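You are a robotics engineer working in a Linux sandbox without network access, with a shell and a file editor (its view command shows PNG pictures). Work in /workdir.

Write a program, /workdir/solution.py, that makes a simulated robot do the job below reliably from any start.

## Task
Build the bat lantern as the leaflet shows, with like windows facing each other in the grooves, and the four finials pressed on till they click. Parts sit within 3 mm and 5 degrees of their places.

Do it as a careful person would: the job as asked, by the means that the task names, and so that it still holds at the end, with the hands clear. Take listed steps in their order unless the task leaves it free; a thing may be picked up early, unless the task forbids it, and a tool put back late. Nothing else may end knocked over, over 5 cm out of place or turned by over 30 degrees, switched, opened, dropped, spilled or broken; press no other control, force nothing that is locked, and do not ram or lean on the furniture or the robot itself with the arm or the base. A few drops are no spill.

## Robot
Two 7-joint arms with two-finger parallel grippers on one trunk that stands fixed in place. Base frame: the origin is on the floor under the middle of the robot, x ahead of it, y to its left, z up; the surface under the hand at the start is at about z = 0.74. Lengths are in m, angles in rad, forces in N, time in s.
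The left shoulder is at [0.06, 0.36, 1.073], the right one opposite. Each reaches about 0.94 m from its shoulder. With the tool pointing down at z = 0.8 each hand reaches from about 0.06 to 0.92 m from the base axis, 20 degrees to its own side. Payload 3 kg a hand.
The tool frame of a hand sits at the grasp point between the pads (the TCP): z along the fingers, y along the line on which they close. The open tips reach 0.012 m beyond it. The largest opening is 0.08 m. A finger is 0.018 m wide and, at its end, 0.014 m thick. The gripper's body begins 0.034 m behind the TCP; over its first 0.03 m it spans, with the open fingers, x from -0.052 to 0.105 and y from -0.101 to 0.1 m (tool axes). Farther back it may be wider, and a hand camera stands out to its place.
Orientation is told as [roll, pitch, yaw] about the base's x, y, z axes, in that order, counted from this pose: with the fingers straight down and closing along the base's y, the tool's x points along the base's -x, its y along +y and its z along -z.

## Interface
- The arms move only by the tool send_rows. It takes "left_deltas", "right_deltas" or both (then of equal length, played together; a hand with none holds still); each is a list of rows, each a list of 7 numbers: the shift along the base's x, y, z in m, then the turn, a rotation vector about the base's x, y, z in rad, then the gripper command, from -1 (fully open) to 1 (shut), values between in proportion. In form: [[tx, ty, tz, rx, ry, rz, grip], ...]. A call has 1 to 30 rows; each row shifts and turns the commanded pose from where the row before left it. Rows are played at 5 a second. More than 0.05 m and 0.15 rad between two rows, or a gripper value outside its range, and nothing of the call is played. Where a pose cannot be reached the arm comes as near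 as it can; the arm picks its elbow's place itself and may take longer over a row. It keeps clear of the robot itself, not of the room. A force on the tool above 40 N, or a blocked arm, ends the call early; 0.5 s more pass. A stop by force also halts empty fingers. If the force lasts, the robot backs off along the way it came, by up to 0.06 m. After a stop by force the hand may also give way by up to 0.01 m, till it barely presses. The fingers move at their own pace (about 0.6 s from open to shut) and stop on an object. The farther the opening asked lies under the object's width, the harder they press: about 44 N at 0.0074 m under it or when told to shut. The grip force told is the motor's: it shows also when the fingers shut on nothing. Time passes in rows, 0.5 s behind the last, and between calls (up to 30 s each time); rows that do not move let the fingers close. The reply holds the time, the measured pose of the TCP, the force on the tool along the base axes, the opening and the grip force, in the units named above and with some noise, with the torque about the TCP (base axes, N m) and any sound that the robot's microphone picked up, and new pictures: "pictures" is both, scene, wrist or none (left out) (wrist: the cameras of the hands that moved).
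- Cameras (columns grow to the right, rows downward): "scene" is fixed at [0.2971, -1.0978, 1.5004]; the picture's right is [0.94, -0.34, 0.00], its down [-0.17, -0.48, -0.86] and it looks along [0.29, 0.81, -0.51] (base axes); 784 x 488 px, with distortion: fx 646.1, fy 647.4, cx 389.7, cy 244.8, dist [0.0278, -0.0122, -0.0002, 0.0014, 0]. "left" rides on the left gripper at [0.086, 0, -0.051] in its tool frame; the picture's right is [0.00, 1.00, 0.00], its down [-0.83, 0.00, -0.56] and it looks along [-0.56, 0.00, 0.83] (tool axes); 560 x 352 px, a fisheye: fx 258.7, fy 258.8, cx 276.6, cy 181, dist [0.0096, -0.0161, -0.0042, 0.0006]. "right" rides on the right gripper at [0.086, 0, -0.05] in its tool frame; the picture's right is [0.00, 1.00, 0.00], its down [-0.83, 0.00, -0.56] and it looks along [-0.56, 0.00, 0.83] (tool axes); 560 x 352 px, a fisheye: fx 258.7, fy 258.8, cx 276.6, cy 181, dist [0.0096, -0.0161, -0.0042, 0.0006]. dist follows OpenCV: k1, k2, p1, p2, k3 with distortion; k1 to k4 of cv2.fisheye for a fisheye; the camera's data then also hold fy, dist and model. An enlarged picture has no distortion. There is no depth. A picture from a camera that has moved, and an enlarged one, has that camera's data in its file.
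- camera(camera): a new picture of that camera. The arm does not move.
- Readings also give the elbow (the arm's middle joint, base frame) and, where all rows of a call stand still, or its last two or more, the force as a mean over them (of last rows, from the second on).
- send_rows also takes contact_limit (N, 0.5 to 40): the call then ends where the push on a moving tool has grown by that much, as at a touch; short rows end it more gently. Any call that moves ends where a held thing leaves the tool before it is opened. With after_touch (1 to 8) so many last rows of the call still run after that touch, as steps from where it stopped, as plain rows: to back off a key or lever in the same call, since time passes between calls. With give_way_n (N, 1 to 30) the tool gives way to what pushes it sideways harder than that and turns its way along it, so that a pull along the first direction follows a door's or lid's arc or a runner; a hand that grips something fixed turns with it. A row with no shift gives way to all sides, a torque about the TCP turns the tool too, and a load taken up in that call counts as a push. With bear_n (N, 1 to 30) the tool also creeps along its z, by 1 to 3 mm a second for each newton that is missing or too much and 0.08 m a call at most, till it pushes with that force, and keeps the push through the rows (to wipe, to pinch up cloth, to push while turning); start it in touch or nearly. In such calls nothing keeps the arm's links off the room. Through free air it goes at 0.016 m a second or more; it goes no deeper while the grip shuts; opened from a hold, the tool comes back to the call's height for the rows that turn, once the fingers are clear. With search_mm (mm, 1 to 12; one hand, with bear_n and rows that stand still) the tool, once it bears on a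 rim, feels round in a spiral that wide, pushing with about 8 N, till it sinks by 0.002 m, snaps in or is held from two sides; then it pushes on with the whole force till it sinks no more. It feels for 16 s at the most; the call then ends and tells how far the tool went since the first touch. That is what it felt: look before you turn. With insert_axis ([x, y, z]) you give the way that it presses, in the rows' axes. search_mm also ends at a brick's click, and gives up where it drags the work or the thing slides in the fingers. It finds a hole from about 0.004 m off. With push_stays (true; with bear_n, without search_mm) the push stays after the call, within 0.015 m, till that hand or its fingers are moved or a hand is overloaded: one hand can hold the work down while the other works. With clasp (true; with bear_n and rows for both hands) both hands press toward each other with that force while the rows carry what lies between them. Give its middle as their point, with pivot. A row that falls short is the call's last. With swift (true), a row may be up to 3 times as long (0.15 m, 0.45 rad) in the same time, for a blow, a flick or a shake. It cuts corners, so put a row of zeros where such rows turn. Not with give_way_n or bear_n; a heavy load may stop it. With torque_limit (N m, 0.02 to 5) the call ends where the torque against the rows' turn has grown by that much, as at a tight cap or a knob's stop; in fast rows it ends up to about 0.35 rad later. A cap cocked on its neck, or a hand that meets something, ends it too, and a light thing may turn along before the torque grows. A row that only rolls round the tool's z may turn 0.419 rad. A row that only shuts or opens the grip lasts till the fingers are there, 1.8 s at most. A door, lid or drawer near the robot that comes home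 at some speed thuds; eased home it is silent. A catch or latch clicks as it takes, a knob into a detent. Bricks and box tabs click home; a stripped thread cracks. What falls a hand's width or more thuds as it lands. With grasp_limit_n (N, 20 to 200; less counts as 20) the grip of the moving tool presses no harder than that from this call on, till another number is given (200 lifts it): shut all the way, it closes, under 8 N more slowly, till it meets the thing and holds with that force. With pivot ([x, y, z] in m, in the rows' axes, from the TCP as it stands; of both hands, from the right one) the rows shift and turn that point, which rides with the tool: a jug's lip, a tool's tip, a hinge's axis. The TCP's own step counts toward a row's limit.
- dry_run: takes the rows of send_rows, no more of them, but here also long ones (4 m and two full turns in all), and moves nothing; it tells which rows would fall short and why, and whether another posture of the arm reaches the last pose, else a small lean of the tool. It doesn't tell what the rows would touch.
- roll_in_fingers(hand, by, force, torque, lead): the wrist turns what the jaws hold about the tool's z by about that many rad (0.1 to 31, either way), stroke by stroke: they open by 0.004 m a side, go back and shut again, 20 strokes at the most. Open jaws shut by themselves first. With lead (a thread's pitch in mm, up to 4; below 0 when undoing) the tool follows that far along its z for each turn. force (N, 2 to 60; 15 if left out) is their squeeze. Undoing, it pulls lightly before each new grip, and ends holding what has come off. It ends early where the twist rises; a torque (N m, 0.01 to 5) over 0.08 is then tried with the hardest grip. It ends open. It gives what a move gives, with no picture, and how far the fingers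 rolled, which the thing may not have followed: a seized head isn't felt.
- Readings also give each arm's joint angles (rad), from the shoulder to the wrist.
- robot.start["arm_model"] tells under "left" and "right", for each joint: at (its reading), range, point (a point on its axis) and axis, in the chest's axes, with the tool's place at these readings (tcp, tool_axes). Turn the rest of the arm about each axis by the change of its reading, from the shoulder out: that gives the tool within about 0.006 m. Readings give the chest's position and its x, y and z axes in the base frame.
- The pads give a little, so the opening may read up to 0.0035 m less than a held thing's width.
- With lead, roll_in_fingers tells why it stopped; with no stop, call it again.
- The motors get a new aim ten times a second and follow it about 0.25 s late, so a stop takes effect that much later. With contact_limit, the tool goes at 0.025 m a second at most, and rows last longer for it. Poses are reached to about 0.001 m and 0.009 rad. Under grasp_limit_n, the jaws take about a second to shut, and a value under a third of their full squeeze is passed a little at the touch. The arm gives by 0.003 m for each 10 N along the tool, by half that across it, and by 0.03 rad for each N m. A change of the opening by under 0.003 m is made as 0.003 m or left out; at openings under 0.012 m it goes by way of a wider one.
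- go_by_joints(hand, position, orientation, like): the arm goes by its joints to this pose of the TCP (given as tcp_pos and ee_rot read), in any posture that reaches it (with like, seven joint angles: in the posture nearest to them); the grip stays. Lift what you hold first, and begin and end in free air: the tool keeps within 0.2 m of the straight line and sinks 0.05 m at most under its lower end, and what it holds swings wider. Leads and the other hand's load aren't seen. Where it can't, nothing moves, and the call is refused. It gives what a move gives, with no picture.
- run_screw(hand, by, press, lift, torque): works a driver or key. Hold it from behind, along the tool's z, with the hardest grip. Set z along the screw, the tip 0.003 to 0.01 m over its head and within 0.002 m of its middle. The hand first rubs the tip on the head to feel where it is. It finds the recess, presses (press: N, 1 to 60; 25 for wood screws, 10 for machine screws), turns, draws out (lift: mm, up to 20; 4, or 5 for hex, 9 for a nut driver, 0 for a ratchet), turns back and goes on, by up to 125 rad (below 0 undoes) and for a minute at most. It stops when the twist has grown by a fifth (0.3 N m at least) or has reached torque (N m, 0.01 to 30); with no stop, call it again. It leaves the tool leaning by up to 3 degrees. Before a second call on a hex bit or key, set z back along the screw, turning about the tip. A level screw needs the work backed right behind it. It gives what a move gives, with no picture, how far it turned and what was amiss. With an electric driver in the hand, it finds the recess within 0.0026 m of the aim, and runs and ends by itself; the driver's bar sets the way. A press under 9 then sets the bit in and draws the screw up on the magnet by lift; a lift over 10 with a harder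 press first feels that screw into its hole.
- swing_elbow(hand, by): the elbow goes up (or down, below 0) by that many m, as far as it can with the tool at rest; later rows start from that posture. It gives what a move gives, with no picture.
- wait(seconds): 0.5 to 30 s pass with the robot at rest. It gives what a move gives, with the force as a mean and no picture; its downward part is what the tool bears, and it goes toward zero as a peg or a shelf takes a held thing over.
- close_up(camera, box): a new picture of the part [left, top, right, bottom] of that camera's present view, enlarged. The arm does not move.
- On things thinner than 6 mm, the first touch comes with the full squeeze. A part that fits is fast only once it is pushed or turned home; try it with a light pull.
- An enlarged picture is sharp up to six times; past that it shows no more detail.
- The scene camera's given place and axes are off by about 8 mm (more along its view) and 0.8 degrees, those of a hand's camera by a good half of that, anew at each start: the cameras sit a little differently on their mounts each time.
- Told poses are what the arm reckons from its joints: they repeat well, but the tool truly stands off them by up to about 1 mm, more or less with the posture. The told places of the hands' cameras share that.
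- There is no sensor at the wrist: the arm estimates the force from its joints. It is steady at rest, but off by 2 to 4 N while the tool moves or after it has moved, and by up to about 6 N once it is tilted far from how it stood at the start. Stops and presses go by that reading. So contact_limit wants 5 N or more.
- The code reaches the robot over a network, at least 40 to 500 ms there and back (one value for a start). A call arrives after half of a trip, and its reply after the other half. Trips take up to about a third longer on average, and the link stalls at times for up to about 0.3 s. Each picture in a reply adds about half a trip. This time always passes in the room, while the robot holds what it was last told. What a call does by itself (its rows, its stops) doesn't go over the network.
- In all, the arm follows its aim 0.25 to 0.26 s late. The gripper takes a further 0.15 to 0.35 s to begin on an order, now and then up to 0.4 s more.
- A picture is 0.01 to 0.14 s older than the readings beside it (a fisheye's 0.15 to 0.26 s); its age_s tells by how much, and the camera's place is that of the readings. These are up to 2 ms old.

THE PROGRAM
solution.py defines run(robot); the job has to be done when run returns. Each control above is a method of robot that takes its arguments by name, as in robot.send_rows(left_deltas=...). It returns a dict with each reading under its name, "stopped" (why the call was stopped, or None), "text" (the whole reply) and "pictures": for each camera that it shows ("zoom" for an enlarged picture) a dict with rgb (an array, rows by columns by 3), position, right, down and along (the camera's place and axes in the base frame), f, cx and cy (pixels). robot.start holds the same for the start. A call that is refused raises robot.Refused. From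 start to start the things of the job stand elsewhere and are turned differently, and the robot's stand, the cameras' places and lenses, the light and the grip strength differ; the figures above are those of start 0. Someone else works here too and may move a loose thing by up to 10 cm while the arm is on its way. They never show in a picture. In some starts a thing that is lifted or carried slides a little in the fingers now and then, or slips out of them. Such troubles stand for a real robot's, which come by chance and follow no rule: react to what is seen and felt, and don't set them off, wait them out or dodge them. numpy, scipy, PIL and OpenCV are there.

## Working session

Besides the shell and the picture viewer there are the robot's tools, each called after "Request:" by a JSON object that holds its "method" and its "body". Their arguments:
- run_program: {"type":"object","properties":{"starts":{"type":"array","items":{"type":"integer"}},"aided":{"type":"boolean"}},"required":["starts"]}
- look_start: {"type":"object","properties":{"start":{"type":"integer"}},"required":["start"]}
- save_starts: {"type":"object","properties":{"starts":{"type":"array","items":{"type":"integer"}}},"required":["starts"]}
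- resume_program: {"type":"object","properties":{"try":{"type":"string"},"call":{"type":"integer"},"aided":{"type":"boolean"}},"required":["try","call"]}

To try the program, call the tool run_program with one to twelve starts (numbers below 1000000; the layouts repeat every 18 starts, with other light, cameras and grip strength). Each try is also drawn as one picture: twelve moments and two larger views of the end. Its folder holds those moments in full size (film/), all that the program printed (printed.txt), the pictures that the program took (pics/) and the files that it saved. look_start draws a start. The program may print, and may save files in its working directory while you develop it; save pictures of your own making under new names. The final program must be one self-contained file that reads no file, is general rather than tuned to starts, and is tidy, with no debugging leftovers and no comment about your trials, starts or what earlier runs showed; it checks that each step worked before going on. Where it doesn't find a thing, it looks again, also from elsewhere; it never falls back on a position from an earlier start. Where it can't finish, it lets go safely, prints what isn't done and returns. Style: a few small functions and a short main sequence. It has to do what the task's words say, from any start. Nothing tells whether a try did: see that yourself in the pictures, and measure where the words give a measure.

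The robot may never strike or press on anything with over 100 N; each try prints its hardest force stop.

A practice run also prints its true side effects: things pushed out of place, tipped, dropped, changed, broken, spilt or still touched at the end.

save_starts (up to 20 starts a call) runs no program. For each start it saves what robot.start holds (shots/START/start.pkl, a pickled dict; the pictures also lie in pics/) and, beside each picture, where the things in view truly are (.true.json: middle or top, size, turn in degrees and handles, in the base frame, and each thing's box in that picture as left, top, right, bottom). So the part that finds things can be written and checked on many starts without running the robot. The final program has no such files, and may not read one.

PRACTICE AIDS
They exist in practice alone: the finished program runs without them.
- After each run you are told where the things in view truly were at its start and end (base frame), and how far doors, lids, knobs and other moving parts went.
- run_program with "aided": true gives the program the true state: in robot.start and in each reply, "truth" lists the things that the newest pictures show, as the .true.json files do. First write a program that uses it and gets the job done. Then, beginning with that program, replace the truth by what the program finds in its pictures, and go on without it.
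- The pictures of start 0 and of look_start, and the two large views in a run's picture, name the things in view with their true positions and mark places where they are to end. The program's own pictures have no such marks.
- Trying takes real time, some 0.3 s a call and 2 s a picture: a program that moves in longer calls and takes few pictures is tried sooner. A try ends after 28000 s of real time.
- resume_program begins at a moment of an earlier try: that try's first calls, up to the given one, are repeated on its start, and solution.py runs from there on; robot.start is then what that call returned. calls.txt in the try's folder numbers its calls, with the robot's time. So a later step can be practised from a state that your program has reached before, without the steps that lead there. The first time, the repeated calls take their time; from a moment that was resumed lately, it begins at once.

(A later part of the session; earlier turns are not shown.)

```bash
cd /workdir; awk 'length>120' src/*.py; wc -l src/*.py; cat dev/mk.sh; cat dev/logx.py; ls runs | tail -30
```

```text
  178 src/a_geo.py
  141 src/b_shapes.py
  232 src/c_see.py
  217 src/d_arm.py
  179 src/e_plan.py
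  519 src/f_job.py
 1466 total
#!/bin/bash
# mk.sh [suffix files]
cd /workdir; cat src/[a-f]_*.py "$@" > solution.py; python3 -c "import ast;ast.parse(open('solution.py').read())"; wc -l solution.py


# ======== development logging
import builtins, traceback, time, os, re, pickle
_LOG = open('log.txt', 'w'); _S = dict(n=0, truth=[], clock=0, depth=0, quiet=0)
def L(*a): builtins.print('%6.1f' % _S['clock'], *a, file=_LOG); _LOG.flush()
def print(*a): L('PRINT', *a); builtins.print(*a)
_N = {id(v): k for k, v in list(globals().items()) if isinstance(v, Shape)}
def _r(v, d=1): return np.round(np.asarray(v, float), d).tolist()
def _show(T): return '%s rpy%s' % (_r(T[:3, 3] / MM), _r(Rotation.from_matrix(T[:3, :3]).as_euler('xyz', degrees=True)))
def _d(a, b): s = step_between(a, b); return '%s %s' % (_r(s[:3] / MM, 2), _r(s[3:] / DEG, 2))
def _overlay(view, shape, place, others, text):
    im = np.ascontiguousarray(np.asarray(view.lens['rgb'])[:, :, ::-1]).copy()
    px, ac, _, _ = outline(view, shape, place, others, np.eye(4))
    if len(px):
        off, s = edge_offsets(view, px, ac, 2)
        for p, o, ss in zip(px, off, s):
            cv2.circle(im, tuple(np.round(p * 16).astype(int).tolist()), 8, (0, 255, 0) if abs(o) < 1.2 and ss > 0.5 else (255, 0, 255), -1, cv2.LINE_AA, 4)
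    cv2.putText(im, '%d %s' % (_S['n'], text), (4, 16), 0, 0.55, (0, 255, 255), 2)
    return cv2.resize(im, (im.shape[1] * 560 // im.shape[0], 560))
_TN = dict(BASE='lantern base', CANDLE='pillar candle', POST='grooved post', BAT='bat window', STAR='star window', FRAME='top frame', FINIAL='finial', ROOF='lantern roof')
def _truth(shape, place):
    c = moved(place, shape.middle); ts = [t for t in _S['truth'] if t['name'] == _TN.get(_N.get(id(shape), 'BASE'))]
    if not ts: return ''
    t = min(ts, key=lambda t: norm(t['centre'] - c)); return 'TRUTH d%s yaw %s tilt %s' % (_r((c - t['centre']) / MM), t['yaw'], t['tilt'])
_fit = fit
def _dump(name, thing):
    with open(name, 'ab') as f: pickle.dump(thing, f)
def _names(things): return [(_N[id(s)], p) for s, p in things]
def _view(v): return dict(key=(_r(v.lens['position'], 4), round(v.lens['cx'], 1), round(v.lens['cy'], 1)), camera=v.camera, screens=_names(v.screens))
def _shares(shape, place, views, others):
    out = []
    for view in views:
        px, ac, _, _ = outline(view, shape, place, others, np.eye(4))
        if len(px) > 10:
            off, s = edge_offsets(view, px, ac, 2); out.append('%.2f/%d' % ((s * (abs(off) < 1.2)).mean(), len(px)))
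        else: out.append('-')
    return ' '.join(out)
def _report(tag, shape, guess, place, share, views, others):
    _S['n'] += 1
    cv2.imwrite('f%03d.jpg' % _S['n'], np.hstack([_overlay(v, shape, place, others, '%s %.2f' % (_N.get(id(shape)), share)) for v in views]), [1, 85])
    L('   %s#%d' % (tag, _S['n']), _N.get(id(shape), 'LANTERN'), 'sh %.2f (%s)' % (share, _shares(shape, place, views, others)), 'moved', _d(guess, place), 'at', _show(place), _truth(shape, place))
def fit(shape, guess, views, spread, others=(), frame=None):
    place, share = _fit(shape, guess, views, spread, others, frame)
    if not _S['quiet']: _report('fit', shape, guess, place, share, views, others)
    return place, share
def _quiet(f, *a):
    _S['quiet'] += 1
    try: return f(*a)
    finally: _S['quiet'] -= 1
_nof = fit_near_or_far
def fit_near_or_far(shape, guess, views, near, far, others, frame=None):
    place, share = _quiet(_nof, shape, guess, views, near, far, others, frame)
    if not _S['quiet']:
        _report('nof', shape, guess, place, share, views, others)
        if id(shape) in _N: _dump('fits.pkl', dict(n=_S['n'], who=traceback.extract_stack()[-3].name, shape=_N[id(shape)], guess=guess, views=[_view(v) for v in views], near=near, far=far, others=_names(others), frame=frame, place=place, share=share, truth=_S['truth']))
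    return place, share
_best_guess = best_guess
def best_guess(shape, guesses, views, things):
    place, share = _quiet(_best_guess, shape, guesses, views, things)
    _report('rest%d' % len(guesses), shape, place, place, share, views, things)
    _dump('fits.pkl', dict(n=_S['n'], who='rest', shape=_N[id(shape)], views=[_view(v) for v in views], guesses=guesses, others=_names(things), place=place, share=share, truth=_S['truth']))
    return place, share
_T0, _CAP = time.time(), 3300
class _Robot:
    def __init__(self, robot): self._r = robot; self.start = robot.start; self.Refused = robot.Refused; _S['truth'] = robot.start.get('truth', [])
    def __getattr__(self, name):
        def call(**kw):
            if time.time() - _T0 > _CAP: raise RuntimeError('real time cap')
            try: reply = getattr(self._r, name)(**kw)
            except self.Refused as e: L('      REFUSED', name, str(e)[:600]); _S['calls'] = _S.get('calls', 0) + 1; raise
            _S['calls'] = _S.get('calls', 0) + 1
            _S['clock'] = reply.get('clock', _S['clock']); _S['truth'] = reply.get('truth') or _S['truth']
            extra = [l for l in reply['text'].split('\n') if re.search('sound|hear|click|thud|since|slid|slip', l) and 'truth' not in l]
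            if extra: L('      TEXT', [e[:200] for e in extra])
            return reply
        return call
_play = Arm.play
def _logged_play(self, waypoints, stride=0.04, rests=1, **options):
    reply = _play(self, waypoints, stride, rests, **options)
    if options and (options != {'contact_limit': 10} or len(waypoints) != 2) or reply['stopped'] or (waypoints and norm(step_between(waypoints[-1], self.tool)[:3]) > 0.002):
        L('      play', self.side[0], options, 'err', _d(waypoints[-1], self.tool) if waypoints else '', 'z %.1f' % (self.tool[2, 3] / MM), 'F', reply[self.side + '_wrist_force'], 'w', self.opening, re.sub(r' \(\w+ hand\): the force on the tool', '', reply['stopped'] or '')[:60].replace('changed by as much as was asked; the comm', 'touch'))
    if waypoints and not options and norm(step_between(waypoints[-1], self.tool) * np.repeat([10, 1], 3)) > 0.06:
        L('      SHORT', _r(self.joints, 2), re.sub(r'(left|right)_\w+:.*\n', '', reply['text']).replace('\n', ' | ')[:900])
    return reply
Arm.play = _logged_play
def _wrap(cls, name, before=None, after=None):
    inner = getattr(cls, name)
    def outer(self, *a, **k):
        if before: L(name, before(self, *a, **k))
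        out = inner(self, *a, **k)
        if after: L('  ->', name, after(self, out, *a, **k))
        return out
    setattr(cls, name, outer)
def _plan(part, pl):
    if pl is None: return 'NONE ' + part.kind.name
    tool = grasp(part.place @ pl.turn, part.shape, pl.grip); put = pl.goal @ inv(part.place @ pl.turn) @ tool
    f = lambda t: '%d/%d' % (np.arctan2(-t[1, 0], -t[0, 0]) / DEG, np.copysign(tilt(t), t[2, 0]))
    return f"{part.kind.name} w{pl.grip.width/MM:.0f} {pl.arm.side} {f(tool)}>{f(put)} {'seat' if pl.seats else 'aside'} cost {pl.cost:.1f} goal {_r(pl.goal[:3,3]/MM,0)}"
def _wrapf(name, before=None, after=None):
    inner = globals()[name]
    def outer(*a, **k):
        if before: L(name, before(*a, **k))
        out = inner(*a, **k)
        if after and (text := after(out, *a, **k)): L('  ->', name, text)
        return out
    globals()[name] = outer
def _state(s, p, due):
    arms = [{k: (v if k != 'lens' else {**v, 'rgb': np.asarray(v['rgb']).shape}) for k, v in vars(a).items() if k not in ('robot', 'part')} for a in s.arms]
    parts = [dict(place=q.place, last_seen=q.last_seen, seated=q.seated, snapped=q.snapped, grasps=q.grasps, tries=q.tries - (q is p)) for q in s.parts]
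    _dump('states.pkl', dict(call=_S.get('calls', 0), arms=arms, parts=parts, board=s.board, working=[s.arms.index(a) for a in s.working], name=p.kind.name))
    return '=========== %s #%d try %d call %d' % (p.kind.name, s.parts.index(p), p.tries, _S.get('calls', 0))
_wrapf('advance', _state, lambda o, b, p, due: 'SEATED' if p.seated else 'off %.1f' % (apart(p.shape, p.place, b.seat_of(p)) / MM) if p.place is not None and b.over_base(p.middle()) else '')
_wrapf('plan_for', None, lambda o, b, p, *a: _plan(p, o) if traceback.extract_stack()[-4].name != 'shut_in_later' and traceback.extract_stack()[-3].name != 'shut_in_later' else '')
_wrapf('best_sweep', None, lambda o, *a: o and '%s %s pull %s' % (o[0].side, _show(o[1]), _r(o[2] / MM)))
_wrapf('pick', None, lambda o, b, p, pl: 'w %.4f' % pl.arm.opening)
_wrapf('aim', None, lambda o, b, arm, *a: 'goal ' + _show(o) + ' hold ' + _show(arm.hold))
_wrapf('push_in', None, lambda o, arm, goal: '%s off %s' % (o, _d(goal, arm.tool @ arm.hold)))
_wrapf('slide_in', None, lambda o, arm, goal, *a: '%s off %s' % (o, _d(goal, arm.tool @ arm.hold)))
_wrap(Arm, 'unwind', lambda s: s.side + str(_r(s.joints, 2)) + _show(s.tool), lambda s, o: str(_r(s.joints, 2)) + _show(s.tool))
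_wrap(Bench, 'find_board', None, lambda s, o, g: _show(o) + ' moved ' + _d(g, o))
_wrap(Bench, 'search', lambda s, ps, *a: [p.kind.name for p in ps])
_wrap(Arm, 'calibrate', None, lambda s, o, *a: 'mount ' + _show(s.mount) + ' base ' + _show(o) + _truth(BASE, o))
_run = run
def run(robot):
    t0 = time.time()
    try: _run(_Robot(robot))
    except Exception: L(traceback.format_exc()); builtins.print(traceback.format_exc()[-700:])
    L('END real %.0f s cpu %.0f' % (time.time() - t0, time.process_time()))
020_start67
021_start68
021_start69
021_start70
021_start71
021_start72
021_start73
021_start74
021_start75
021_start76
021_start77
021_start78
021_start79
022_start72
023_start61
024_start61
025_start80
025_start81
025_start82
025_start83
025_start84
025_start85
025_start86
025_start87
025_start88
025_start89
025_start90
025_start93
026_start93
027_start80
```

```bash
cd /workdir; cat src/f_job.py
```

```text
# ---------------------------------------------------------------- the table

LOOKOUTS = [((-0.03, 0.17), 0.38, 0, 22), ((0.05, 0.12), 0.33, -70, 25), ((0.1, 0.08), 0.3, 0, 10),
            ((-0.18, 0.15), 0.36, 0, 5), ((0, 0.38), 0.34, 0, 25), ((0.08, 0.25), 0.3, 50, 25)]
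SURE = 0.55  # the share of its edges that must show for a thing to count as seen
TURN, MOST_TRIES = 7, 40  # steps with one part before another of its kind is taken up, and before giving up


class Bench:
    """What is known of the things on the table, and the looking that keeps it true."""

    def __init__(self, robot):
        self.robot, self.arms = robot, [Arm(robot, side) for side in ("left", "right")]
        self.parts = lantern_parts()
        self.base, self.board, self.working = self.parts[0], None, list(self.arms)

    def things(self, *left_out):
        fixed = [] if self.board is None else [(BOARD, self.board), (BACKDROP, self.board)]
        known = [part for part in self.parts if part.place is not None and part not in left_out]
        return fixed + [(part.shape, part.place) for part in known]

    def lantern(self):
        return [part for part in self.parts if part.seated]

    def over_base(self, point):
        return self.base.seated and abs(moved(inv(self.base.place), point)[:2]).max() < BASE.half[0]

    def floor(self, point):
        """The height of the base, the mat or the table under a point."""
        if self.board is None:
            return TABLE_MIDDLE[2]
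        x, y, _ = moved(inv(self.board), point) / MM
        return self.board[2, 3] + (16 if self.over_base(point) else 0 if x > -140 and abs(y) < 360 else -6) * MM

    def seat_of(self, part):
        """Where a part belongs, going by where the parts that bear it really stand."""
        planned = np.array([point for _, point in part.supports]) * MM
        found = np.array([moved(bearer.place @ inv(bearer.seat), np.multiply(point, MM))
                          for bearer, point in part.supports])
        yaw = np.angle(np.vdot(*[(points - points.mean(0)) @ (1, 1j, 0) for points in (planned, found)]))
        return pose(found.mean(0), Z * yaw) @ pose(-planned.mean(0)) @ part.seat

    def in_seat(self, part):
        """A part that has missed its seat stands at least 6 mm too high, or further aside than that."""
        if part.place is None or not all(bearer.seated for bearer, _ in part.supports):
            return False
        off = offsets(part.shape, part.place, self.seat_of(part))
        return off[:, 2].max() < 3.5 * MM and norm(off, axis=1).max() < 7 * MM

    def use(self, arm):
        """Takes any other arm aside, to where its camera watches the work."""
        for other in self.working:
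            if other is not arm:
                other.travel(other.viewpoint(TABLE_MIDDLE + 0.12 * Z, 0.56, -50, 66), self.things())
        self.working = [arm] if arm else []

    def lookouts(self, near=None):
        """Takes the hands to one lookout after another, first to some that face a given point."""
        middle = TABLE_MIDDLE if self.board is None else self.board[:3, 3]
        arms = sorted(self.arms, key=lambda arm: arm not in self.working)
        sights = [] if near is None else [(arm, near, (0.3, heading, 22)) for arm in arms for heading in (0, -80)]
        sights += [(arm, middle + (x, y * arm.sign, 0), angle) for (x, y), *angle in LOOKOUTS for arm in arms]
        for arm, target, angle in sights:
            tool = arm.viewpoint(target, *angle)
            if tool is not None and gap(hand(tool, 0), self.things()) > 0.02:
                self.use(arm)
                arm.set_opening(0)
                arm.travel(tool, self.things())
                view = arm.look()
                arm.mat = mat_tint(view, middle[2]) if arm.mat is None else arm.mat
                yield arm, view

    def fit_lantern(self, view, guess, near, far, held=()):
        """The base's pose by a picture of all that is seated, or None if that does not show."""
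        whole = joined([(part.shape, inv(self.base.place) @ part.place) for part in self.lantern()])
        place, share = fit_near_or_far(whole, guess, [view], near, far, self.things(*self.lantern()) + list(held))
        return place if share > SURE else None

    def follow_lantern(self, view, spread, held=()):
        """Sets the lantern's place by a picture, if it shows there within some mm of where it was."""
        level = at(*self.base.place[:2, 3] / MM, self.board[2, 3] / MM, yaw_of(self.base.place))
        near, far = ((wide, wide, 0.3, 0.1, 0.1, wide / 2) for wide in (spread, 4 * spread))
        place = self.fit_lantern(view, level, near, far, held)
        motion = np.eye(4) if place is None else place @ inv(self.base.place)
        for part in self.lantern():
            part.place = motion @ part.place
        return place is not None

    def side_views(self, arm, points):
        """A close-up by the arm that watches, set right by where the lantern shows in it; none if it does not."""
        other = next(other for other in self.arms if other is not arm)
        view = other.look(np.concatenate([points] + [part.corners() for part in self.lantern()]))
        view.screens += hand(arm.tool, arm.opening)
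        near, far = (1.5, 1.5, 1.5, 0.05, 0.05, 0.2), (3, 3, 3, 0.05, 0.05, 0.3)
        place = self.fit_lantern(view, self.base.place, near, far, arm.load(arm.tool))
        if place is None:
            return []
        view.camera = self.base.place @ inv(place) @ view.camera
        return [view]

    def lantern_views(self, arm, points):
        """Close-ups of the lantern and the points by both arms. Follows the lantern, if it has moved."""
        view = arm.look(np.concatenate([points] + [part.corners() for part in self.lantern()]))
        shows = self.follow_lantern(view, 2, arm.load(arm.tool))
        sides = self.side_views(arm, points)
        if not shows and not sides:
            any(self.follow_lantern(wide, 13) for _, wide in self.lookouts())
            raise Trouble("the lantern has moved")
        return [view] + sides

    def refit(self, part, views, near, far, held=()):
        """Sets a part's pose by pictures, if it shows in them."""
        place, share = fit_part(part.shape, part.place, views, near, far, self.things(part) + list(held))
        if share > SURE:
            free = not part.seated and not self.over_base(place[:3, 3])
            part.place = grounded(part.shape, place, views[0], self.floor(place[:3, 3])) if free else place
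        return share > SURE

    def recognise(self, arm, kind, guesses):
        """The pose of a part of this kind that a close look shows near one of the guesses, or None."""
        shape, things = kind.shape, self.things()
        around = np.concatenate([moved(guess, shape.corners) for guess in guesses])
        views = [arm.look(around)] + (self.side_views(arm, around) if self.base.seated else [])
        place, share = best_guess(shape, guesses, views, things)
        inside = moved(place, 0.75 * shape.cloud + 0.25 * shape.middle)
        shown = coloured(views[0], kind, inside[None], arm.mat)[0] & views[0].sees(inside, things)
        taken = any(other.distance(moved(inv(there) @ place, [shape.middle]))[0] < 0 for other, there in things)
        sure = share > SURE + 0.1 and shown.mean() > 0.25 and not taken
        return grounded(shape, place, views[0], self.floor(moved(place, shape.middle))) if sure else None

    def sunk(self, part):
        """Where a part would stop if it sank straight down from where it was last seen."""
        place, floor = part.last_seen, self.floor(part.middle())
        while lowest([(part.shape, place)]) > floor + MM and gap([(part.shape, place)], self.things()) > -MM:
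            place = raised(place, -MM)
        return place

    def guesses(self, arm, view, part):
        """Batches of poses that are worth a close look for a missing part."""
        lost = part.last_seen is not None
        if lost and view.sees(moved(place := self.sunk(part), part.shape.corners), []).all():
            yield [place]
        low = [other for other in self.parts if other.shape in (BASE, FRAME) and part.shape is not FRAME]
        for spot in colour_spots(view, part.kind, self.things(*low), TABLE_MIDDLE[2] + 0.008, arm.mat)[:7]:
            for tumbled in (False, True)[:1 + lost]:
                yield list(rests_at(view, part.kind, spot, self.floor(spot), tumbled))

    def search(self, parts, near=None):
        """Finds parts by their colour and shape, from as many lookouts as it takes."""
        for arm, view in self.lookouts(near):
            for kind in KINDS.values():
                missing = [part for part in parts if part.kind is kind and part.place is None]
                for guesses in self.guesses(arm, view, missing[0]) if missing else []:
                    next(part for part in missing if part.place is None).place = self.recognise(arm, kind, guesses)
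                    if missing[-1].place is not None:
                        break
            if all(part.place is not None for part in parts):
                return
        raise Setback("not found: " + ", ".join(part.kind.name for part in parts if part.place is None))

    def find_again(self, part):
        """Searches for a lost part, then measures from two sides how it lies."""
        self.search([part], None if part.last_seen is None else moved(self.sunk(part), part.shape.middle))
        views = [arm.look(part.corners()) for arm, _ in islice(self.lookouts(part.middle()), 2)]
        near, far = (2, 2, 2, 3, 3, 3), (5, 5, 8, 8, 8, 5)
        if not self.refit(part, views, near, far) and not all(self.refit(part, [view], near, near) for view in views):
            part.place = None
            raise Trouble(f"what was found is not the {part.kind.name}")

    def find_board(self, guess):
        """The pose of the mat with its holders."""
        views = [view for _, view in islice(self.lookouts(), 2)]
        others = [thing for thing in self.things() if thing[0] is not BOARD]
        spreads = [(wide, wide, 0.3, 0.05, 0.05, wide / 5) for wide in (5, 20, 50, 50, 50)]
        return best_fit(fit(BOARD, guess, views, spread, others) for spread in spreads)[0]

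    def follow_board(self):
        """Looks whether the mat has slid, and with it all that is on it."""
        board = self.find_board(self.board)
        if apart(BOARD, board, self.board) > 4 * MM:
            for part in self.parts:
                if part.place is not None and self.floor(part.middle()) >= self.board[2, 3]:
                    part.place = board @ inv(self.board) @ part.place
            self.board = board

    def survey(self):
        """Finds the base, sets up the cameras on it, then finds the holders and the loose parts."""
        self.base.place = None
        self.use(None)
        self.search([self.base])
        base = at(*self.base.place[:2, 3] / MM, TABLE_MIDDLE[2] / MM, (yaw_of(self.base.place) + 45) % 90 - 45)
        for arm in self.arms:
            self.use(arm)
            base = arm.calibrate(base, self.things())
        self.base.place = base
        self.board, self.base.seated = self.find_board(base), True
        for part in self.parts:
            if part.holder is not None:
                part.place = self.board @ part.holder
        for shapes in ((CANDLE, ROOF), (FINIAL,)):
            with suppress(Trouble):
                self.search([part for part in self.parts if part.shape in shapes])


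# ---------------------------------------------------------------- choosing

SELF_RIGHTING = {CANDLE: (-15, 0, 15), FINIAL: (-15, 0, 15), ROOF: range(-60, 61, 15), POST: (0,), FRAME: (0,)}


def free_spots(bench, near, things):
    """Three roomy spots, away from the lantern, that both arms reach."""
    spots = moved(bench.board, np.array(list(product((-190, *range(-100, 131, 30)), range(-320, 321, 40), [0]))) * MM)
    spots[:, 2] = [bench.floor(spot) for spot in spots]
    room = np.min([shape.distance(moved(inv(place), spots + 0.01 * Z)) for shape, place in things], axis=0)
    merit = np.minimum(room, 0.07) + np.minimum(norm(spots - bench.base.place[:3, 3], axis=1), 0.18)
    merit -= np.max([norm(spots - arm.pivots[0], axis=1) for arm in bench.arms], axis=0) / 8
    merit -= norm(spots - near, axis=1) / 30
    for _ in range(3):
        spot = spots[merit.argmax()]
        merit -= norm(spots - spot, axis=1) < 0.1
        yield spot


def spare_places(bench, part, things):
    """Goals on free spots: standing, lying (best with the top away from the robot), or a window about to lie down."""
    lying = [spin(Z, heading) @ rest @ spin(Z, roll)
             for rest, heading, roll in product(part.kind.rests[1:], range(0, 360, 90), (0, 180))]
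    attitudes = [(attitude, 20 if attitude[0, 2] > 0.5 else 23) for attitude in lying]
    attitudes += [(spin(Z, yaw) @ spin(Y, lean), abs(lean) / 15 + (12 if tilt(part.place) < 30 else 5))
                  for yaw in range(0, 360, 30) for lean in SELF_RIGHTING.get(part.shape, ())]
    attitudes += [(spin(Z, yaw) @ spin(X, 14) @ spin(Y, roll), 30)
                  for yaw in range(0, 360, 90) for roll in range(0, 360, 45) if part.shape in WINDOWS]
    goals = []
    for spot in free_spots(bench, part.middle(), things):
        visits = sum(norm(tool[:3, 3] - spot) < 0.06 for tool in part.grasps)
        goals += [(resting(part.shape, attitude, spot), cost + 3 * visits, False) for attitude, cost in attitudes]
    return goals


def plan_for(bench, part, seat, things):
    """The easiest way to take a part to its seat, if that is wanted, or to a free spot."""
    yaws = range(0, 360, max(30, 360 // part.kind.turns)) if seat else ()
    seats = [(bench.seat_of(part) @ spin(Z, yaw), 0, True) for yaw in yaws]
    return best_plan(bench.arms, part, seats + spare_places(bench, part, things), things, bench.floor)


def shut_in_later(bench, part):
    """Whether a finial lies where it is easier to take now than once the lantern stands."""
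    if part.shape is not FINIAL or part.place is None or tilt(part.place) < 30 or part.tries > 2:
        return False
    walls = [other for other in bench.parts if other.shape not in (FINIAL, ROOF)]
    built = [(wall.shape, bench.base.place @ wall.seat) for wall in walls]
    later = plan_for(bench, part, False, bench.things(part, *walls) + built)
    if later and later.cost < 25:
        return False
    now = plan_for(bench, part, False, bench.things(part))
    return now is not None and (later is None or now.cost < later.cost - 2)


def in_the_way(bench, part):
    """A loose neighbour that keeps the hands off a part, and the plan to set it aside; else None."""
    loose = [other for other in bench.parts if other is not part and not other.seated and other.place is not None]
    loose.sort(key=lambda other: norm(other.middle() - part.middle()))
    for count, other in enumerate(loose[:6], 1):
        if plan_for(bench, part, False, bench.things(part, *loose[:count])):
            plan = plan_for(bench, other, False, bench.things(other))
            return plan and (other, plan)
    return None


def next_part(bench):
    """The part to work on and whether its turn to be seated has come; (None, False) when all are seated."""
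    waiting = [part for part in bench.parts if not part.seated]
    alike = [part for part in waiting if part.kind is waiting[0].kind]
    due = min(alike, key=lambda part: part.tries // TURN, default=None)
    lost = (part for part in waiting if part.place is None and part.last_seen is not None and part.tries < 10)
    early = (part for part in waiting if due.shape not in (BASE, FINIAL, ROOF) and shut_in_later(bench, part))
    part = next(chain(lost, early), due)
    return part, part is due


# ---------------------------------------------------------------- handling

def pick(bench, part, plan):
    """Hovers over a part, looks whether it is still there, and lifts it."""
    arm, grip, expected = plan.arm, plan.grip, part.place
    bench.use(arm)
    arm.set_opening(grip.width + SLACK)
    arm.travel(raised(grasp(part.place @ plan.turn, part.shape, grip), 0.055), bench.things())
    if bench.over_base(part.middle()):
        views = bench.lantern_views(arm, part.corners())
    else:
        views = [arm.look(part.corners())]
        views += bench.side_views(arm, part.corners()) if part.shape in WINDOWS else []
    if not bench.refit(part, views, (3, 3, 0.8, 2, 2, 4), (5, 5, 0.8, 3, 3, 8)):
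        part.lose()
        raise Trouble(f"the {part.kind.name} is not where it was seen")
    tool = grasp(part.place @ plan.turn, part.shape, grip, MM)
    part.grasps.append(arm.tool if tool is None else tool)
    if tool is None or apart(part.shape, part.place, expected) > 6 * MM:
        raise Trouble(f"the {part.kind.name} has moved")
    if arm.settle(raised(tool, 8 * MM), np.zeros(3), 0.8 * MM):
        arm.feel(raised(tool, -4 * MM * by_edges(grip)))
    hold = inv(tool) @ part.place @ plan.turn
    hold[:3, 3] += moved(inv(arm.tool), tool[:3, 3]) * (1, 0, 1)
    part.lose()
    if arm.tool[2, 3] > tool[2, 3] + (8 if by_edges(grip) else 3) * MM:
        raise Trouble(f"the fingers met something beside the {part.kind.name}")
    arm.set_opening(0)
    arm.play([])
    if not grip.width / 2 < arm.opening < grip.width + 1.5 * MM:
        raise Trouble(f"the {part.kind.name} is not between the fingers")
    arm.part, arm.width, arm.hold, arm.snapped = part, arm.opening, hold, False
    arm.play([raised(arm.tool, 0.02)], 5 * MM)


def check_hold(bench, arm, views):
    """Sees how the part sits in the fingers now."""
    far = (5, 0.7, 5, 3, 8, 10) if arm.part.shape is ROOF else (5, 0.7, 5, 1, 8, 1)
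    place, _ = fit_near_or_far(arm.part.shape, arm.tool @ arm.hold, views, (1.2, 0.4, 1.2, 0.7, 1.5, 0.7), far,
                               bench.things(), arm.tool)
    arm.hold = inv(arm.tool) @ place


def aim(bench, arm, turn):
    """Hovers over the seat, looks at the part and at what will bear it. Gives the part's goal."""
    part = arm.part
    bearers = list(dict.fromkeys(bearer for bearer, _ in part.supports if bearer is not bench.base))
    arm.travel(raised(bench.seat_of(part), part.kind.depth + 0.025) @ turn @ inv(arm.hold), bench.things())
    views = bench.lantern_views(arm, moved(arm.tool @ arm.hold, part.shape.corners))
    check_hold(bench, arm, views)
    for bearer in bearers:
        shows = bench.refit(bearer, views, (0.7, 0.7, 0.4, 0.7, 0.7, 1.5), (1.5, 1.5, 1, 2, 2, 2), arm.load(arm.tool))
        if not shows and part.shape in WINDOWS:
            bearer.lose()
            raise Trouble("a post has left its socket")
    return bench.seat_of(part) @ turn


def lower(arm, goal, force):
    """Lowers the held part till it bears with a force. Tells how high over its goal it stops."""
    way = (arm.tool @ arm.hold)[2, 3] - goal[2, 3] + (4 + 0.35 * force) * MM
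    arm.play([raised(arm.tool, -way)], MM, contact_limit=force)
    return (arm.tool @ arm.hold)[2, 3] - goal[2, 3]


def push_in(arm, goal):
    """Lowers the held part straight into its seat, feeling for the way in if it lands on the rim."""
    shape, depth = arm.part.shape, arm.part.kind.depth
    if not arm.settle(raised(goal @ inv(arm.hold), depth + 2.5 * MM), arm.hold[:3, 3], 0.4 * MM):
        return False
    left = lower(arm, goal, 7)
    if left > depth - 2.5 * MM and shape is not FRAME:
        arm.bear(10, search_mm=3)
        left = lower(arm, goal, 7)
    if left > depth - 2.5 * MM:
        return False
    if shape is FINIAL:
        arm.bear(24)
        if not arm.snapped:
            arm.bear(30)
        return True
    return left < 2 * MM or lower(arm, goal, 12) < 2.5 * MM


def slide_in(arm, goal, early, attempt):
    """Tips the held window toward the arm, puts one corner into its groove, then the other, and slides it down."""
    aside, toward = (0, 0.5, -0.5)[attempt % 3], np.sign(moved(inv(goal), arm.pivots[0])[0])
    rim = raised(goal, arm.part.kind.depth)
    tools = [rim @ at(toward * x, aside, z) @ spin(Y, toward * roll) @ inv(arm.hold) for x, z, roll in
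             ((-1.5, 4.4, 4), (-1.5, -0.8, 4), (1.2, -0.8, 4), (1.2, -6, 4), (0, -12, 0))]
    if not arm.settle(tools[0], arm.hold[:3, 3], 0.5 * MM) or arm.play(tools[1:], MM, contact_limit=7)["stopped"]:
        return False
    tool = raised(goal @ inv(arm.hold), early)
    arm.play([raised(tool, 5 * MM)], 4 * MM, contact_limit=10)
    if arm.tool[2, 3] < tool[2, 3] + 8 * MM:
        arm.play([raised(tool, 0 if early else -3 * MM)], MM, contact_limit=8)
    return arm.tool[2, 3] < tool[2, 3] + 5 * MM


def let_go(bench, arm, expected, near, far):
    """Opens the fingers, rises and looks where the part has come to rest."""
    part, arm.part = arm.part, None
    part.place, part.snapped = expected, arm.snapped
    arm.set_opening(arm.width + SLACK)
    arm.play([raised(arm.tool, 0.02), raised(arm.tool, 0.05)], 0.01)
    views = bench.lantern_views(arm, part.corners()) if bench.over_base(part.middle()) else [arm.look(part.corners())]
    if not bench.refit(part, views, near, far) and not part.snapped:
        part.lose()
        raise Trouble(f"the {part.kind.name} did not stay where it was put")


def insert(bench, arm, plan):
    """Sets the held part into its seat, aiming anew each time that it does not go in."""
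    part = arm.part
    turn, early = inv(bench.seat_of(part)) @ plan.goal, early_release(plan.grip)
    for attempt in range(6):
        goal = aim(bench, arm, turn)
        if slide_in(arm, goal, early, attempt) if part.shape in WINDOWS else push_in(arm, goal):
            return let_go(bench, arm, goal @ inv(turn), (1, 1, 1, 1, 1, 2), (2, 2, 4 + early / MM / 3, 3, 3, 3))
        arm.play([raised(arm.tool, goal[2, 3] + part.kind.depth + 0.025 - (arm.tool @ arm.hold)[2, 3])], 5 * MM)
    raise Trouble(f"the {part.kind.name} does not go in")


def put_aside(bench, arm, goal):
    """Sets the held part down on a free spot."""
    shape = arm.part.shape
    arm.travel(raised(goal, 0.03) @ inv(arm.hold), bench.things())
    held = moved(arm.tool @ arm.hold, shape.corners)
    check_hold(bench, arm, [arm.look(held)] + bench.side_views(arm, held))
    tool, floor = goal @ inv(arm.hold), lowest([(shape, goal)])
    tool = raised(tool, floor - lowest(hand(tool, arm.width + SLACK) + arm.load(tool)))
    arm.play([raised(tool, 6 * MM)], 0.01)
    arm.feel(raised(tool, -5 * MM))
    rest = pose(goal[:3, 3], np.cross(goal[:3, 2], Z) * (tilt(goal) < 30)) @ pose(-goal[:3, 3]) @ goal
    let_go(bench, arm, raised(rest, floor - lowest([(shape, rest)])), (3, 3, 0.5, 1, 1, 5), (6, 6, 0.5, 1, 1, 10))


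def poke(bench, arm, tool, further):
    """Lowers the shut fingers to a pose and further, or till they touch something."""
    bench.use(arm)
    arm.set_opening(0)
    arm.travel(raised(tool, 0.04), bench.things())
    arm.settle(raised(tool, 8 * MM), np.zeros(3), 0.8 * MM)
    arm.feel(raised(tool, -further))


def press(bench, finial):
    """Presses a finial that sits on its pin down with a fingertip, in up to three ways, listening for its click."""
    others, floor = bench.things(finial), bench.board[2, 3]
    ways = pokes(bench.arms, [(moved(finial.place, 19 * MM * Z), 0)], range(-30, 31, 15), edge=0)
    for arm, tool in islice((way for way in ways if crowding(*way, 0, others, floor, 0.04) < 4), 3):
        if not finial.snapped:
            arm.snapped = False
            poke(bench, arm, tool, 0)
            arm.bear(30)
            arm.play([raised(arm.tool, 0.05)], 0.01)
            finial.snapped = arm.snapped
    finial.seated = True


def sweep(bench, part):
    """Sweeps a part that cannot be grasped where it lies into the open, with a fingertip."""
    floor = bench.floor(part.middle())
    way = best_sweep(bench.arms, part, bench.things(part), floor)
    if way is None:
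        part.lose()
        raise Trouble(f"there is no way to get at the {part.kind.name}")
    arm, tool, shift = way
    on_top = gap(fingers(tool, 0), [(part.shape, part.place)]) < 0
    part.grasps.append(tool)
    poke(bench, arm, tool, 4 * MM * (on_top or lowest(fingers(tool, 0)) < floor))
    part.place = pose(shift) @ part.place
    part.lose()
    tool = raised(tool, arm.tool[2, 3] - tool[2, 3] - 1.6 * MM * on_top)
    for _ in range(4):
        if not arm.play([pose(shift) @ tool], 2 * MM, contact_limit=5.5)["stopped"]:
            break
    arm.play([pose(-5 * MM * unit(shift)) @ arm.tool, raised(arm.tool, 0.05)], 0.01)
    bench.follow_board()


def carry(bench, part, plan):
    pick(bench, part, plan)
    insert(bench, plan.arm, plan) if plan.seats else put_aside(bench, plan.arm, plan.goal)


def advance(bench, part, due):
    """Takes the next step with a part: finds it, presses it home, moves it, lets its like go first, or frees it."""
    if part is bench.base:
        return bench.survey()
    if part.place is None:
        bench.find_again(part)
    elif part.shape is FINIAL and bench.in_seat(part):
        press(bench, part)
    elif plan := plan_for(bench, part, due, bench.things(part)):
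        carry(bench, part, plan)
    elif part.tries < TURN and not any(map(bench.over_base, part.corners())):
        part.tries = TURN
    elif obstacle := in_the_way(bench, part):
        carry(bench, *obstacle)
    else:
        sweep(bench, part)
    if part.snapped if part.shape is FINIAL else bench.in_seat(part):
        part.place, part.seated = bench.seat_of(part), True


def recover(bench):
    """Sets down whatever is held, and lifts the hands clear."""
    for arm in [arm for arm in bench.arms if arm.part or arm in bench.working]:
        with suppress(Trouble, bench.robot.Refused):
            if arm.part:
                held = arm.tool @ arm.hold
                bench.use(arm)
                spot = next(free_spots(bench, held[:3, 3], bench.things()))
                put_aside(bench, arm, resting(arm.part.shape, held, spot))
        if arm.part:
            arm.part.last_seen, arm.part = arm.tool @ arm.hold, None
        arm.set_opening(arm.opening + SLACK)
        arm.play([raised(arm.tool, max(0, 0.96 - arm.tool[2, 3]))], 0.01)


def run(robot):
    bench = Bench(robot)
    part, due = next_part(bench)
    while part and part.tries < MOST_TRIES:
        part.tries += 1
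        try:
            advance(bench, part, due)
        except (Trouble, robot.Refused) as trouble:
            print(trouble)
            part.tries += TURN * isinstance(trouble, Setback)
            recover(bench)
        part, due = next_part(bench)
    bench.use(None)
    missing = [part.kind.name for part in bench.parts if not (part.snapped if part.shape is FINIAL else part.seated)]
    print("Not done: " + ", ".join(missing) if missing else "The lantern is built.")
```

```bash
cd /workdir; cp -r src dev/old/src_028; dev/mk.sh dev/logx.py; cat src/d_arm.py; cat dev/sl2.sh; cat dev/sl.sh
```

```text
1595 solution.py


# ---------------------------------------------------------------- the arms

FINGER = Shape([block(9, 7, -6, 12, 0, 7), np.r_[rectangle(9, 7, -6, 0, 9), rectangle(11, 10, -34, 0, 17)]], spacing=3)
CAMERA_PROFILE = ((85, -45), (106, -64), (84, -80), (30, -90), (30, -70))
PALM = Shape([np.r_[rectangle(24, 100, -34), block(32, 100, -100, -50)], block(13, 18, -77, -43, -39),
              np.array([(x, y, z) for x, z in CAMERA_PROFILE for y in (-22, 22)]), lathed((-260, 48), (-100, 48))],
             spacing=4)
PAD_EDGES = (([(7.2, 42, 11.2), (7.2, 50.7, 11.2), (8.6, 49.9, -5.2)], X),
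             ([(7.6, 48.6, -5.5), (-8.6, 48.6, -5.5), (-8.6, 42, -5.5)], -Z))
OPEN_PADS = Shape([], [(np.array(line) * (1, side, 1), normal) for line, normal in PAD_EDGES for side in (1, -1)], 0.3)
WIDEST = 0.08
WATCHPOST = np.array([0.395, 0.316])  # over which point the left hand waits while the right one works


class Trouble(Exception):
    """A step did not go as it should."""


class Setback(Trouble):
    """A trouble that may be met only a few times before the job is given up."""


def fingers(tool, opening):
    return [(FINGER, tool @ spin(Z, side) @ pose(Y * opening / 2)) for side in (0, 180)]


def hand(tool, opening):
    return fingers(tool, opening) + [(PALM, tool)]


class Arm:
    """One arm with its gripper and camera. While it holds a part, part.place is tool @ hold."""

    def __init__(self, robot, side):
        self.robot, self.side, self.sign = robot, side, 1 if side == "left" else -1
        self.grip, self.part, self.hold, self.width = -1.0, None, None, 0
        self.mount, self.mat, self.snapped = np.eye(4), None, False
        self.read(robot.start)
        model = robot.start["arm_model"][side]
        self.axes, self.pivots = unit(np.array(model["axis"])), np.add(model["point"], robot.start["chest position"])
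        self.first_joints, self.first_tool = self.joints, self.tool
        self.limits = np.array(model["range"]) + (0.12, -0.12)
        self.limits[[3, 5], 0] = 0.65, 0.25
        self.lens = robot.start["pictures"][side]
        self.eye = inv(self.tool) @ View(self.lens).told

    def read(self, reply):
        turn = Rotation.from_euler("xyz", reply[f"{self.side}_ee_rot"]).as_rotvec()
        self.tool = pose(reply[f"{self.side}_tcp_pos"], turn) @ DOWN
        self.joints, self.opening = np.array(reply[f"{self.side}_joint angles"]), reply[f"{self.side}_opening"]

    def forward(self, joints):
        """The tool's pose at these joint angles, and each joint's axis and pivot."""
        motion, axes, pivots = np.eye(4), [], []
        for axis, pivot, angle in zip(self.axes, self.pivots, joints - self.first_joints):
            axes.append(motion[:3, :3] @ axis)
            pivots.append(moved(motion, pivot))
            turn = pose(turn=axis * angle)
            turn[:3, 3] = pivot - turn[:3, :3] @ pivot
            motion = motion @ turn
        return motion @ self.first_tool, np.array(axes), np.array(pivots)

    def posture(self, goal):
        """Joint angles that reach a pose well inside their ranges, elbow up and clear of the other hand; else None."""
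        joints = np.array([0, 0.2, 0, 1.9, 0, 0.9, 0])
        joints[6] = step_between(self.forward(joints)[0], goal)[3:] @ self.axes[6]
        for _ in range(25):
            tool, axes, pivots = self.forward(joints)
            error = step_between(tool, goal)
            if norm(error) < 1e-3:
                joints[6] = (joints[6] - self.limits[6, 0]) % (2 * np.pi) + self.limits[6, 0]
                within = ((joints > self.limits[:, 0]) & (joints < self.limits[:, 1])).all()
                return joints if within and norm(pivots[4, :2] - WATCHPOST * (1, -self.sign)) > 0.18 else None
            slopes = np.c_[np.cross(axes, tool[:3, 3] - pivots), axes].T * (1, 1, 0, 1, 1, 1, 1)
            change = slopes.T @ np.linalg.solve(slopes @ slopes.T + 1e-4 * np.eye(6), error)
            joints += change / max(1, 2.5 * norm(change))
        return None

    def load(self, tool):
        return [(self.part.shape, tool @ self.hold)] if self.part else []

    def solids(self, tool):
        return hand(tool, self.opening) + self.load(tool)

    def play(self, waypoints, stride=0.04, rests=1, **options):
        """Moves straight through the poses. Gives the last reply."""
        rows = []
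        for start, goal in zip([self.tool, *waypoints], waypoints):
            step = step_between(start, goal)
            count = int(max(norm(step[:3]) / stride, norm(step[3:]) / 0.14) + 0.99) or 1
            rows += [[*(step / count).tolist(), self.grip]] * count
        rows += [[0.0] * 6 + [self.grip]] * rests
        for first in range(0, len(rows), 30):
            reply = self.robot.send_rows(**{f"{self.side}_deltas": rows[first:first + 30]}, **options)
            self.read(reply)
            self.snapped |= "snap" in reply["text"].partition("heard")[2]
            if self.part and self.opening < self.width / 2:
                part, self.part = self.part, None
                part.last_seen = self.tool @ self.hold
                raise Trouble(f"the {part.kind.name} slipped out of the fingers")
            if reply["stopped"]:
                break
        return reply

    def set_opening(self, opening):
        self.grip = float(1 - 2 * min(opening, WIDEST) / WIDEST)
        self.play([])

    def feel(self, goal):
        """Creeps down to a pose, and eases off if it touches something on the way."""
        if self.play([goal], MM, contact_limit=7)["stopped"]:
            self.play([raised(self.tool, 0.6 * MM)])

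    def bear(self, force, **options):
        """Pushes straight down with a force."""
        self.play([], rests=8, bear_n=force, insert_axis=[0, 0, -1], **options)

    def settle(self, goal, tip, tolerance):
        """Comes down to a pose again and again, till a point of the tool is sideways where it should be."""
        for _ in range(4):
            if self.play([raised(goal, 3 * MM), goal], 4 * MM, contact_limit=10)["stopped"]:
                return False
            if norm((moved(self.tool, tip) - moved(goal, tip))[:2]) < tolerance:
                break
        return True

    def unwind(self):
        """Takes an arm whose shoulder or wrist has turned over back to its usual posture, high above the table."""
        rest = pose((0.5, 0.25 * self.sign, 1.12))
        above = raised(self.tool, max(0, 1 - self.tool[2, 3]))
        self.play([above, pose(rest[:3, 3] - above[:3, 3]) @ above])
        with suppress(self.robot.Refused):
            self.read(self.robot.go_by_joints(hand=self.side, position=rest[:3, 3].tolist(), orientation=[0, 0, 0],
                                              like=self.posture(rest @ DOWN).tolist()))

    def travel(self, goal, things):
        """Goes up, across at the least height that clears the things, and down to the goal."""
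        joints = self.posture(goal)
        if joints is None:
            raise Trouble(f"the {self.side} arm cannot reach that far")
        if abs(self.joints[[2, 4]]).max() > 1.7:
            self.unwind()
        count = int(max(norm(goal[:3, 3] - self.tool[:3, 3]) / 0.04, abs(joints - self.joints).max() / 0.12)) + 1
        path = np.array([self.forward(between)[0] for between in np.linspace(self.joints, joints, count + 1)])
        path[0], path[-1] = self.tool, goal
        path[:, :3, 3] = np.linspace(self.tool[:3, 3], goal[:3, 3], count + 1)
        for height in np.arange(path[:, 2, 3].min(), 1.1, 0.02):
            path[:, 2, 3] = path[:, 2, 3].clip(height)
            if count == 1 or all(gap(self.solids(tool), things) > 0.015 for tool in path):
                break
        stopped = self.play([*path[int(path[0, 2, 3] == self.tool[2, 3]):], goal])["stopped"]
        if stopped or norm(step_between(self.tool, goal) * np.repeat([10, 1], 3)) > 0.06:
            raise Setback(f"the {self.side} arm did not arrive: {stopped or 'it fell short'}")

    def viewpoint(self, target, distance, heading, slant):
        """The tool pose from which the camera sees a target: slanted from above, more so if that is out of reach."""
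        tools = [spin(Z, heading * self.sign) @ spin(Y, 34 - slant - more) @ DOWN for more in (0, 12, 24)]
        tools = [pose(target - moved(tool @ self.eye, Z * distance)) @ tool for tool in tools]
        return next((tool for tool in tools if self.posture(tool) is not None), None)

    def look(self, points=None):
        """The camera's whole view, or a close-up of the points."""
        if points is None:
            picture = self.robot.camera(camera=self.side)["pictures"][self.side]
        else:
            size = np.array(self.lens["rgb"].shape[1::-1])
            pixels = lens_pixels(self.lens, moved(inv(self.tool @ self.eye @ self.mount), points)).clip(0, size)
            half = np.clip(np.ptp(pixels, axis=0).max() / 2 + 20, 47, size[1] / 2)
            middle = ((pixels.min(0) + pixels.max(0)) / 2).clip(half, size - half)
            box = np.r_[middle - half, middle + half].round().astype(int).tolist()
            picture = self.robot.close_up(camera=self.side, box=box)["pictures"]["zoom"]
        view = View(picture, self.mount)
        self.tool = view.told @ inv(self.eye)
        view.screens = fingers(self.tool, self.opening)
        return view

    def pad_sights(self):
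        """The corners of the open pads, and where close-ups show them, as (view, points, pixels)."""
        self.set_opening(WIDEST)
        corners = OPEN_PADS.corners
        views = [self.look(moved(self.tool, corners[corners[:, 1] * side > 0])) for side in (-1, 1)]
        for view in views:
            view.screens = []
        rough = [fit(OPEN_PADS, self.tool, views, (5, 5, 5, 0.5, 0.5, 0.5))[0] for _ in range(6)]
        found, share = best_fit(fit(OPEN_PADS, guess, views, (1, 1, 1, 0.5, 0.5, 0.5)) for guess in rough)
        return [(view, moved(self.tool, corners), view.pixels(moved(found, corners))) for view in views if share > 0.7]

    def calibrate(self, base, things):
        """Finds how the camera sits on the hand, from its own pads and the base. Gives the base's pose."""
        pads = self.pad_sights()
        sights, top = [], rectangle(56, 56, 16)[:4] * MM

        def misfit(x):
            mount, corners = pose(x[:3], x[3:6]), moved(base @ pose(x[6:9], Z * x[9]), top)
            errors = [x[:10] / (0.005, 0.005, 0.005, 0.01, 0.01, 0.01, 0.05, 0.05, 0.001, 0.1), x[10:] / 0.0004]
            errors += [(view.pixels(points, view.told @ mount) - pixels) / 3 for view, points, pixels in pads]
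            errors += [(view.pixels(corners + slack, view.told @ mount) - pixels) / 0.3
                       for (view, pixels), slack in zip(sights, x[10:].reshape(-1, 3))]
            return np.concatenate([error.ravel() for error in errors])

        x = least_squares(misfit, np.zeros(19), x_scale=MM).x
        for angle in ((0.33, 0, 40), (0.26, -80, 25), (0.22, 20, 25)):
            self.mount, guess = pose(x[:3], x[3:6]), base @ pose(x[6:9], Z * x[9])
            if (tool := self.viewpoint(moved(guess, top).mean(0), *angle)) is None:
                continue
            self.travel(tool, things)
            view = self.look(moved(guess, top))
            found, share = fit(BASE, guess, [view], (6, 6, 3, 0.7, 0.7, 2))
            if share > 0.5:
                sights.append((view, view.pixels(moved(found, top))))
                x = least_squares(misfit, x, x_scale=MM).x
        if len(sights) < 2:
            raise Trouble("the base is not where it was seen")
        self.mount = pose(x[:3], x[3:6])
        return base @ pose(x[6:9], Z * x[9])
#!/bin/bash
# compact log from the first drop on
grep -E "advance ==|PRINT|DROPPED|plan_for|best_sweep|Error|SEATED" /workdir/runs/$1/log.txt | grep -v "NONE" | sed -E 's/ *advance =========== /|/; s/^ *[0-9.]+//; s/ *-> //; s/plan_for //; s/advance //; s/ try / t/; s/ call / c/; s/window/w/g; s/ rpy\[[^]]*\]//; s/\.[0-9]+([],])/\1/g; s/PRINT/!/' | tr '\n' ' ' | sed 's/|/\n/g' | awk '/DROPPED|slipped/{f=1} f' | cut -c1-${2:-170}
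#!/bin/bash
# sl.sh run : short log
grep -E "advance|PRINT|DROPPED|TEXT|plan_for|best_sweep|SKIPPED|END|Error" /workdir/runs/$1/log.txt | sed 's/=========== //; s/  -> //' | cut -c1-${2:-150}
```

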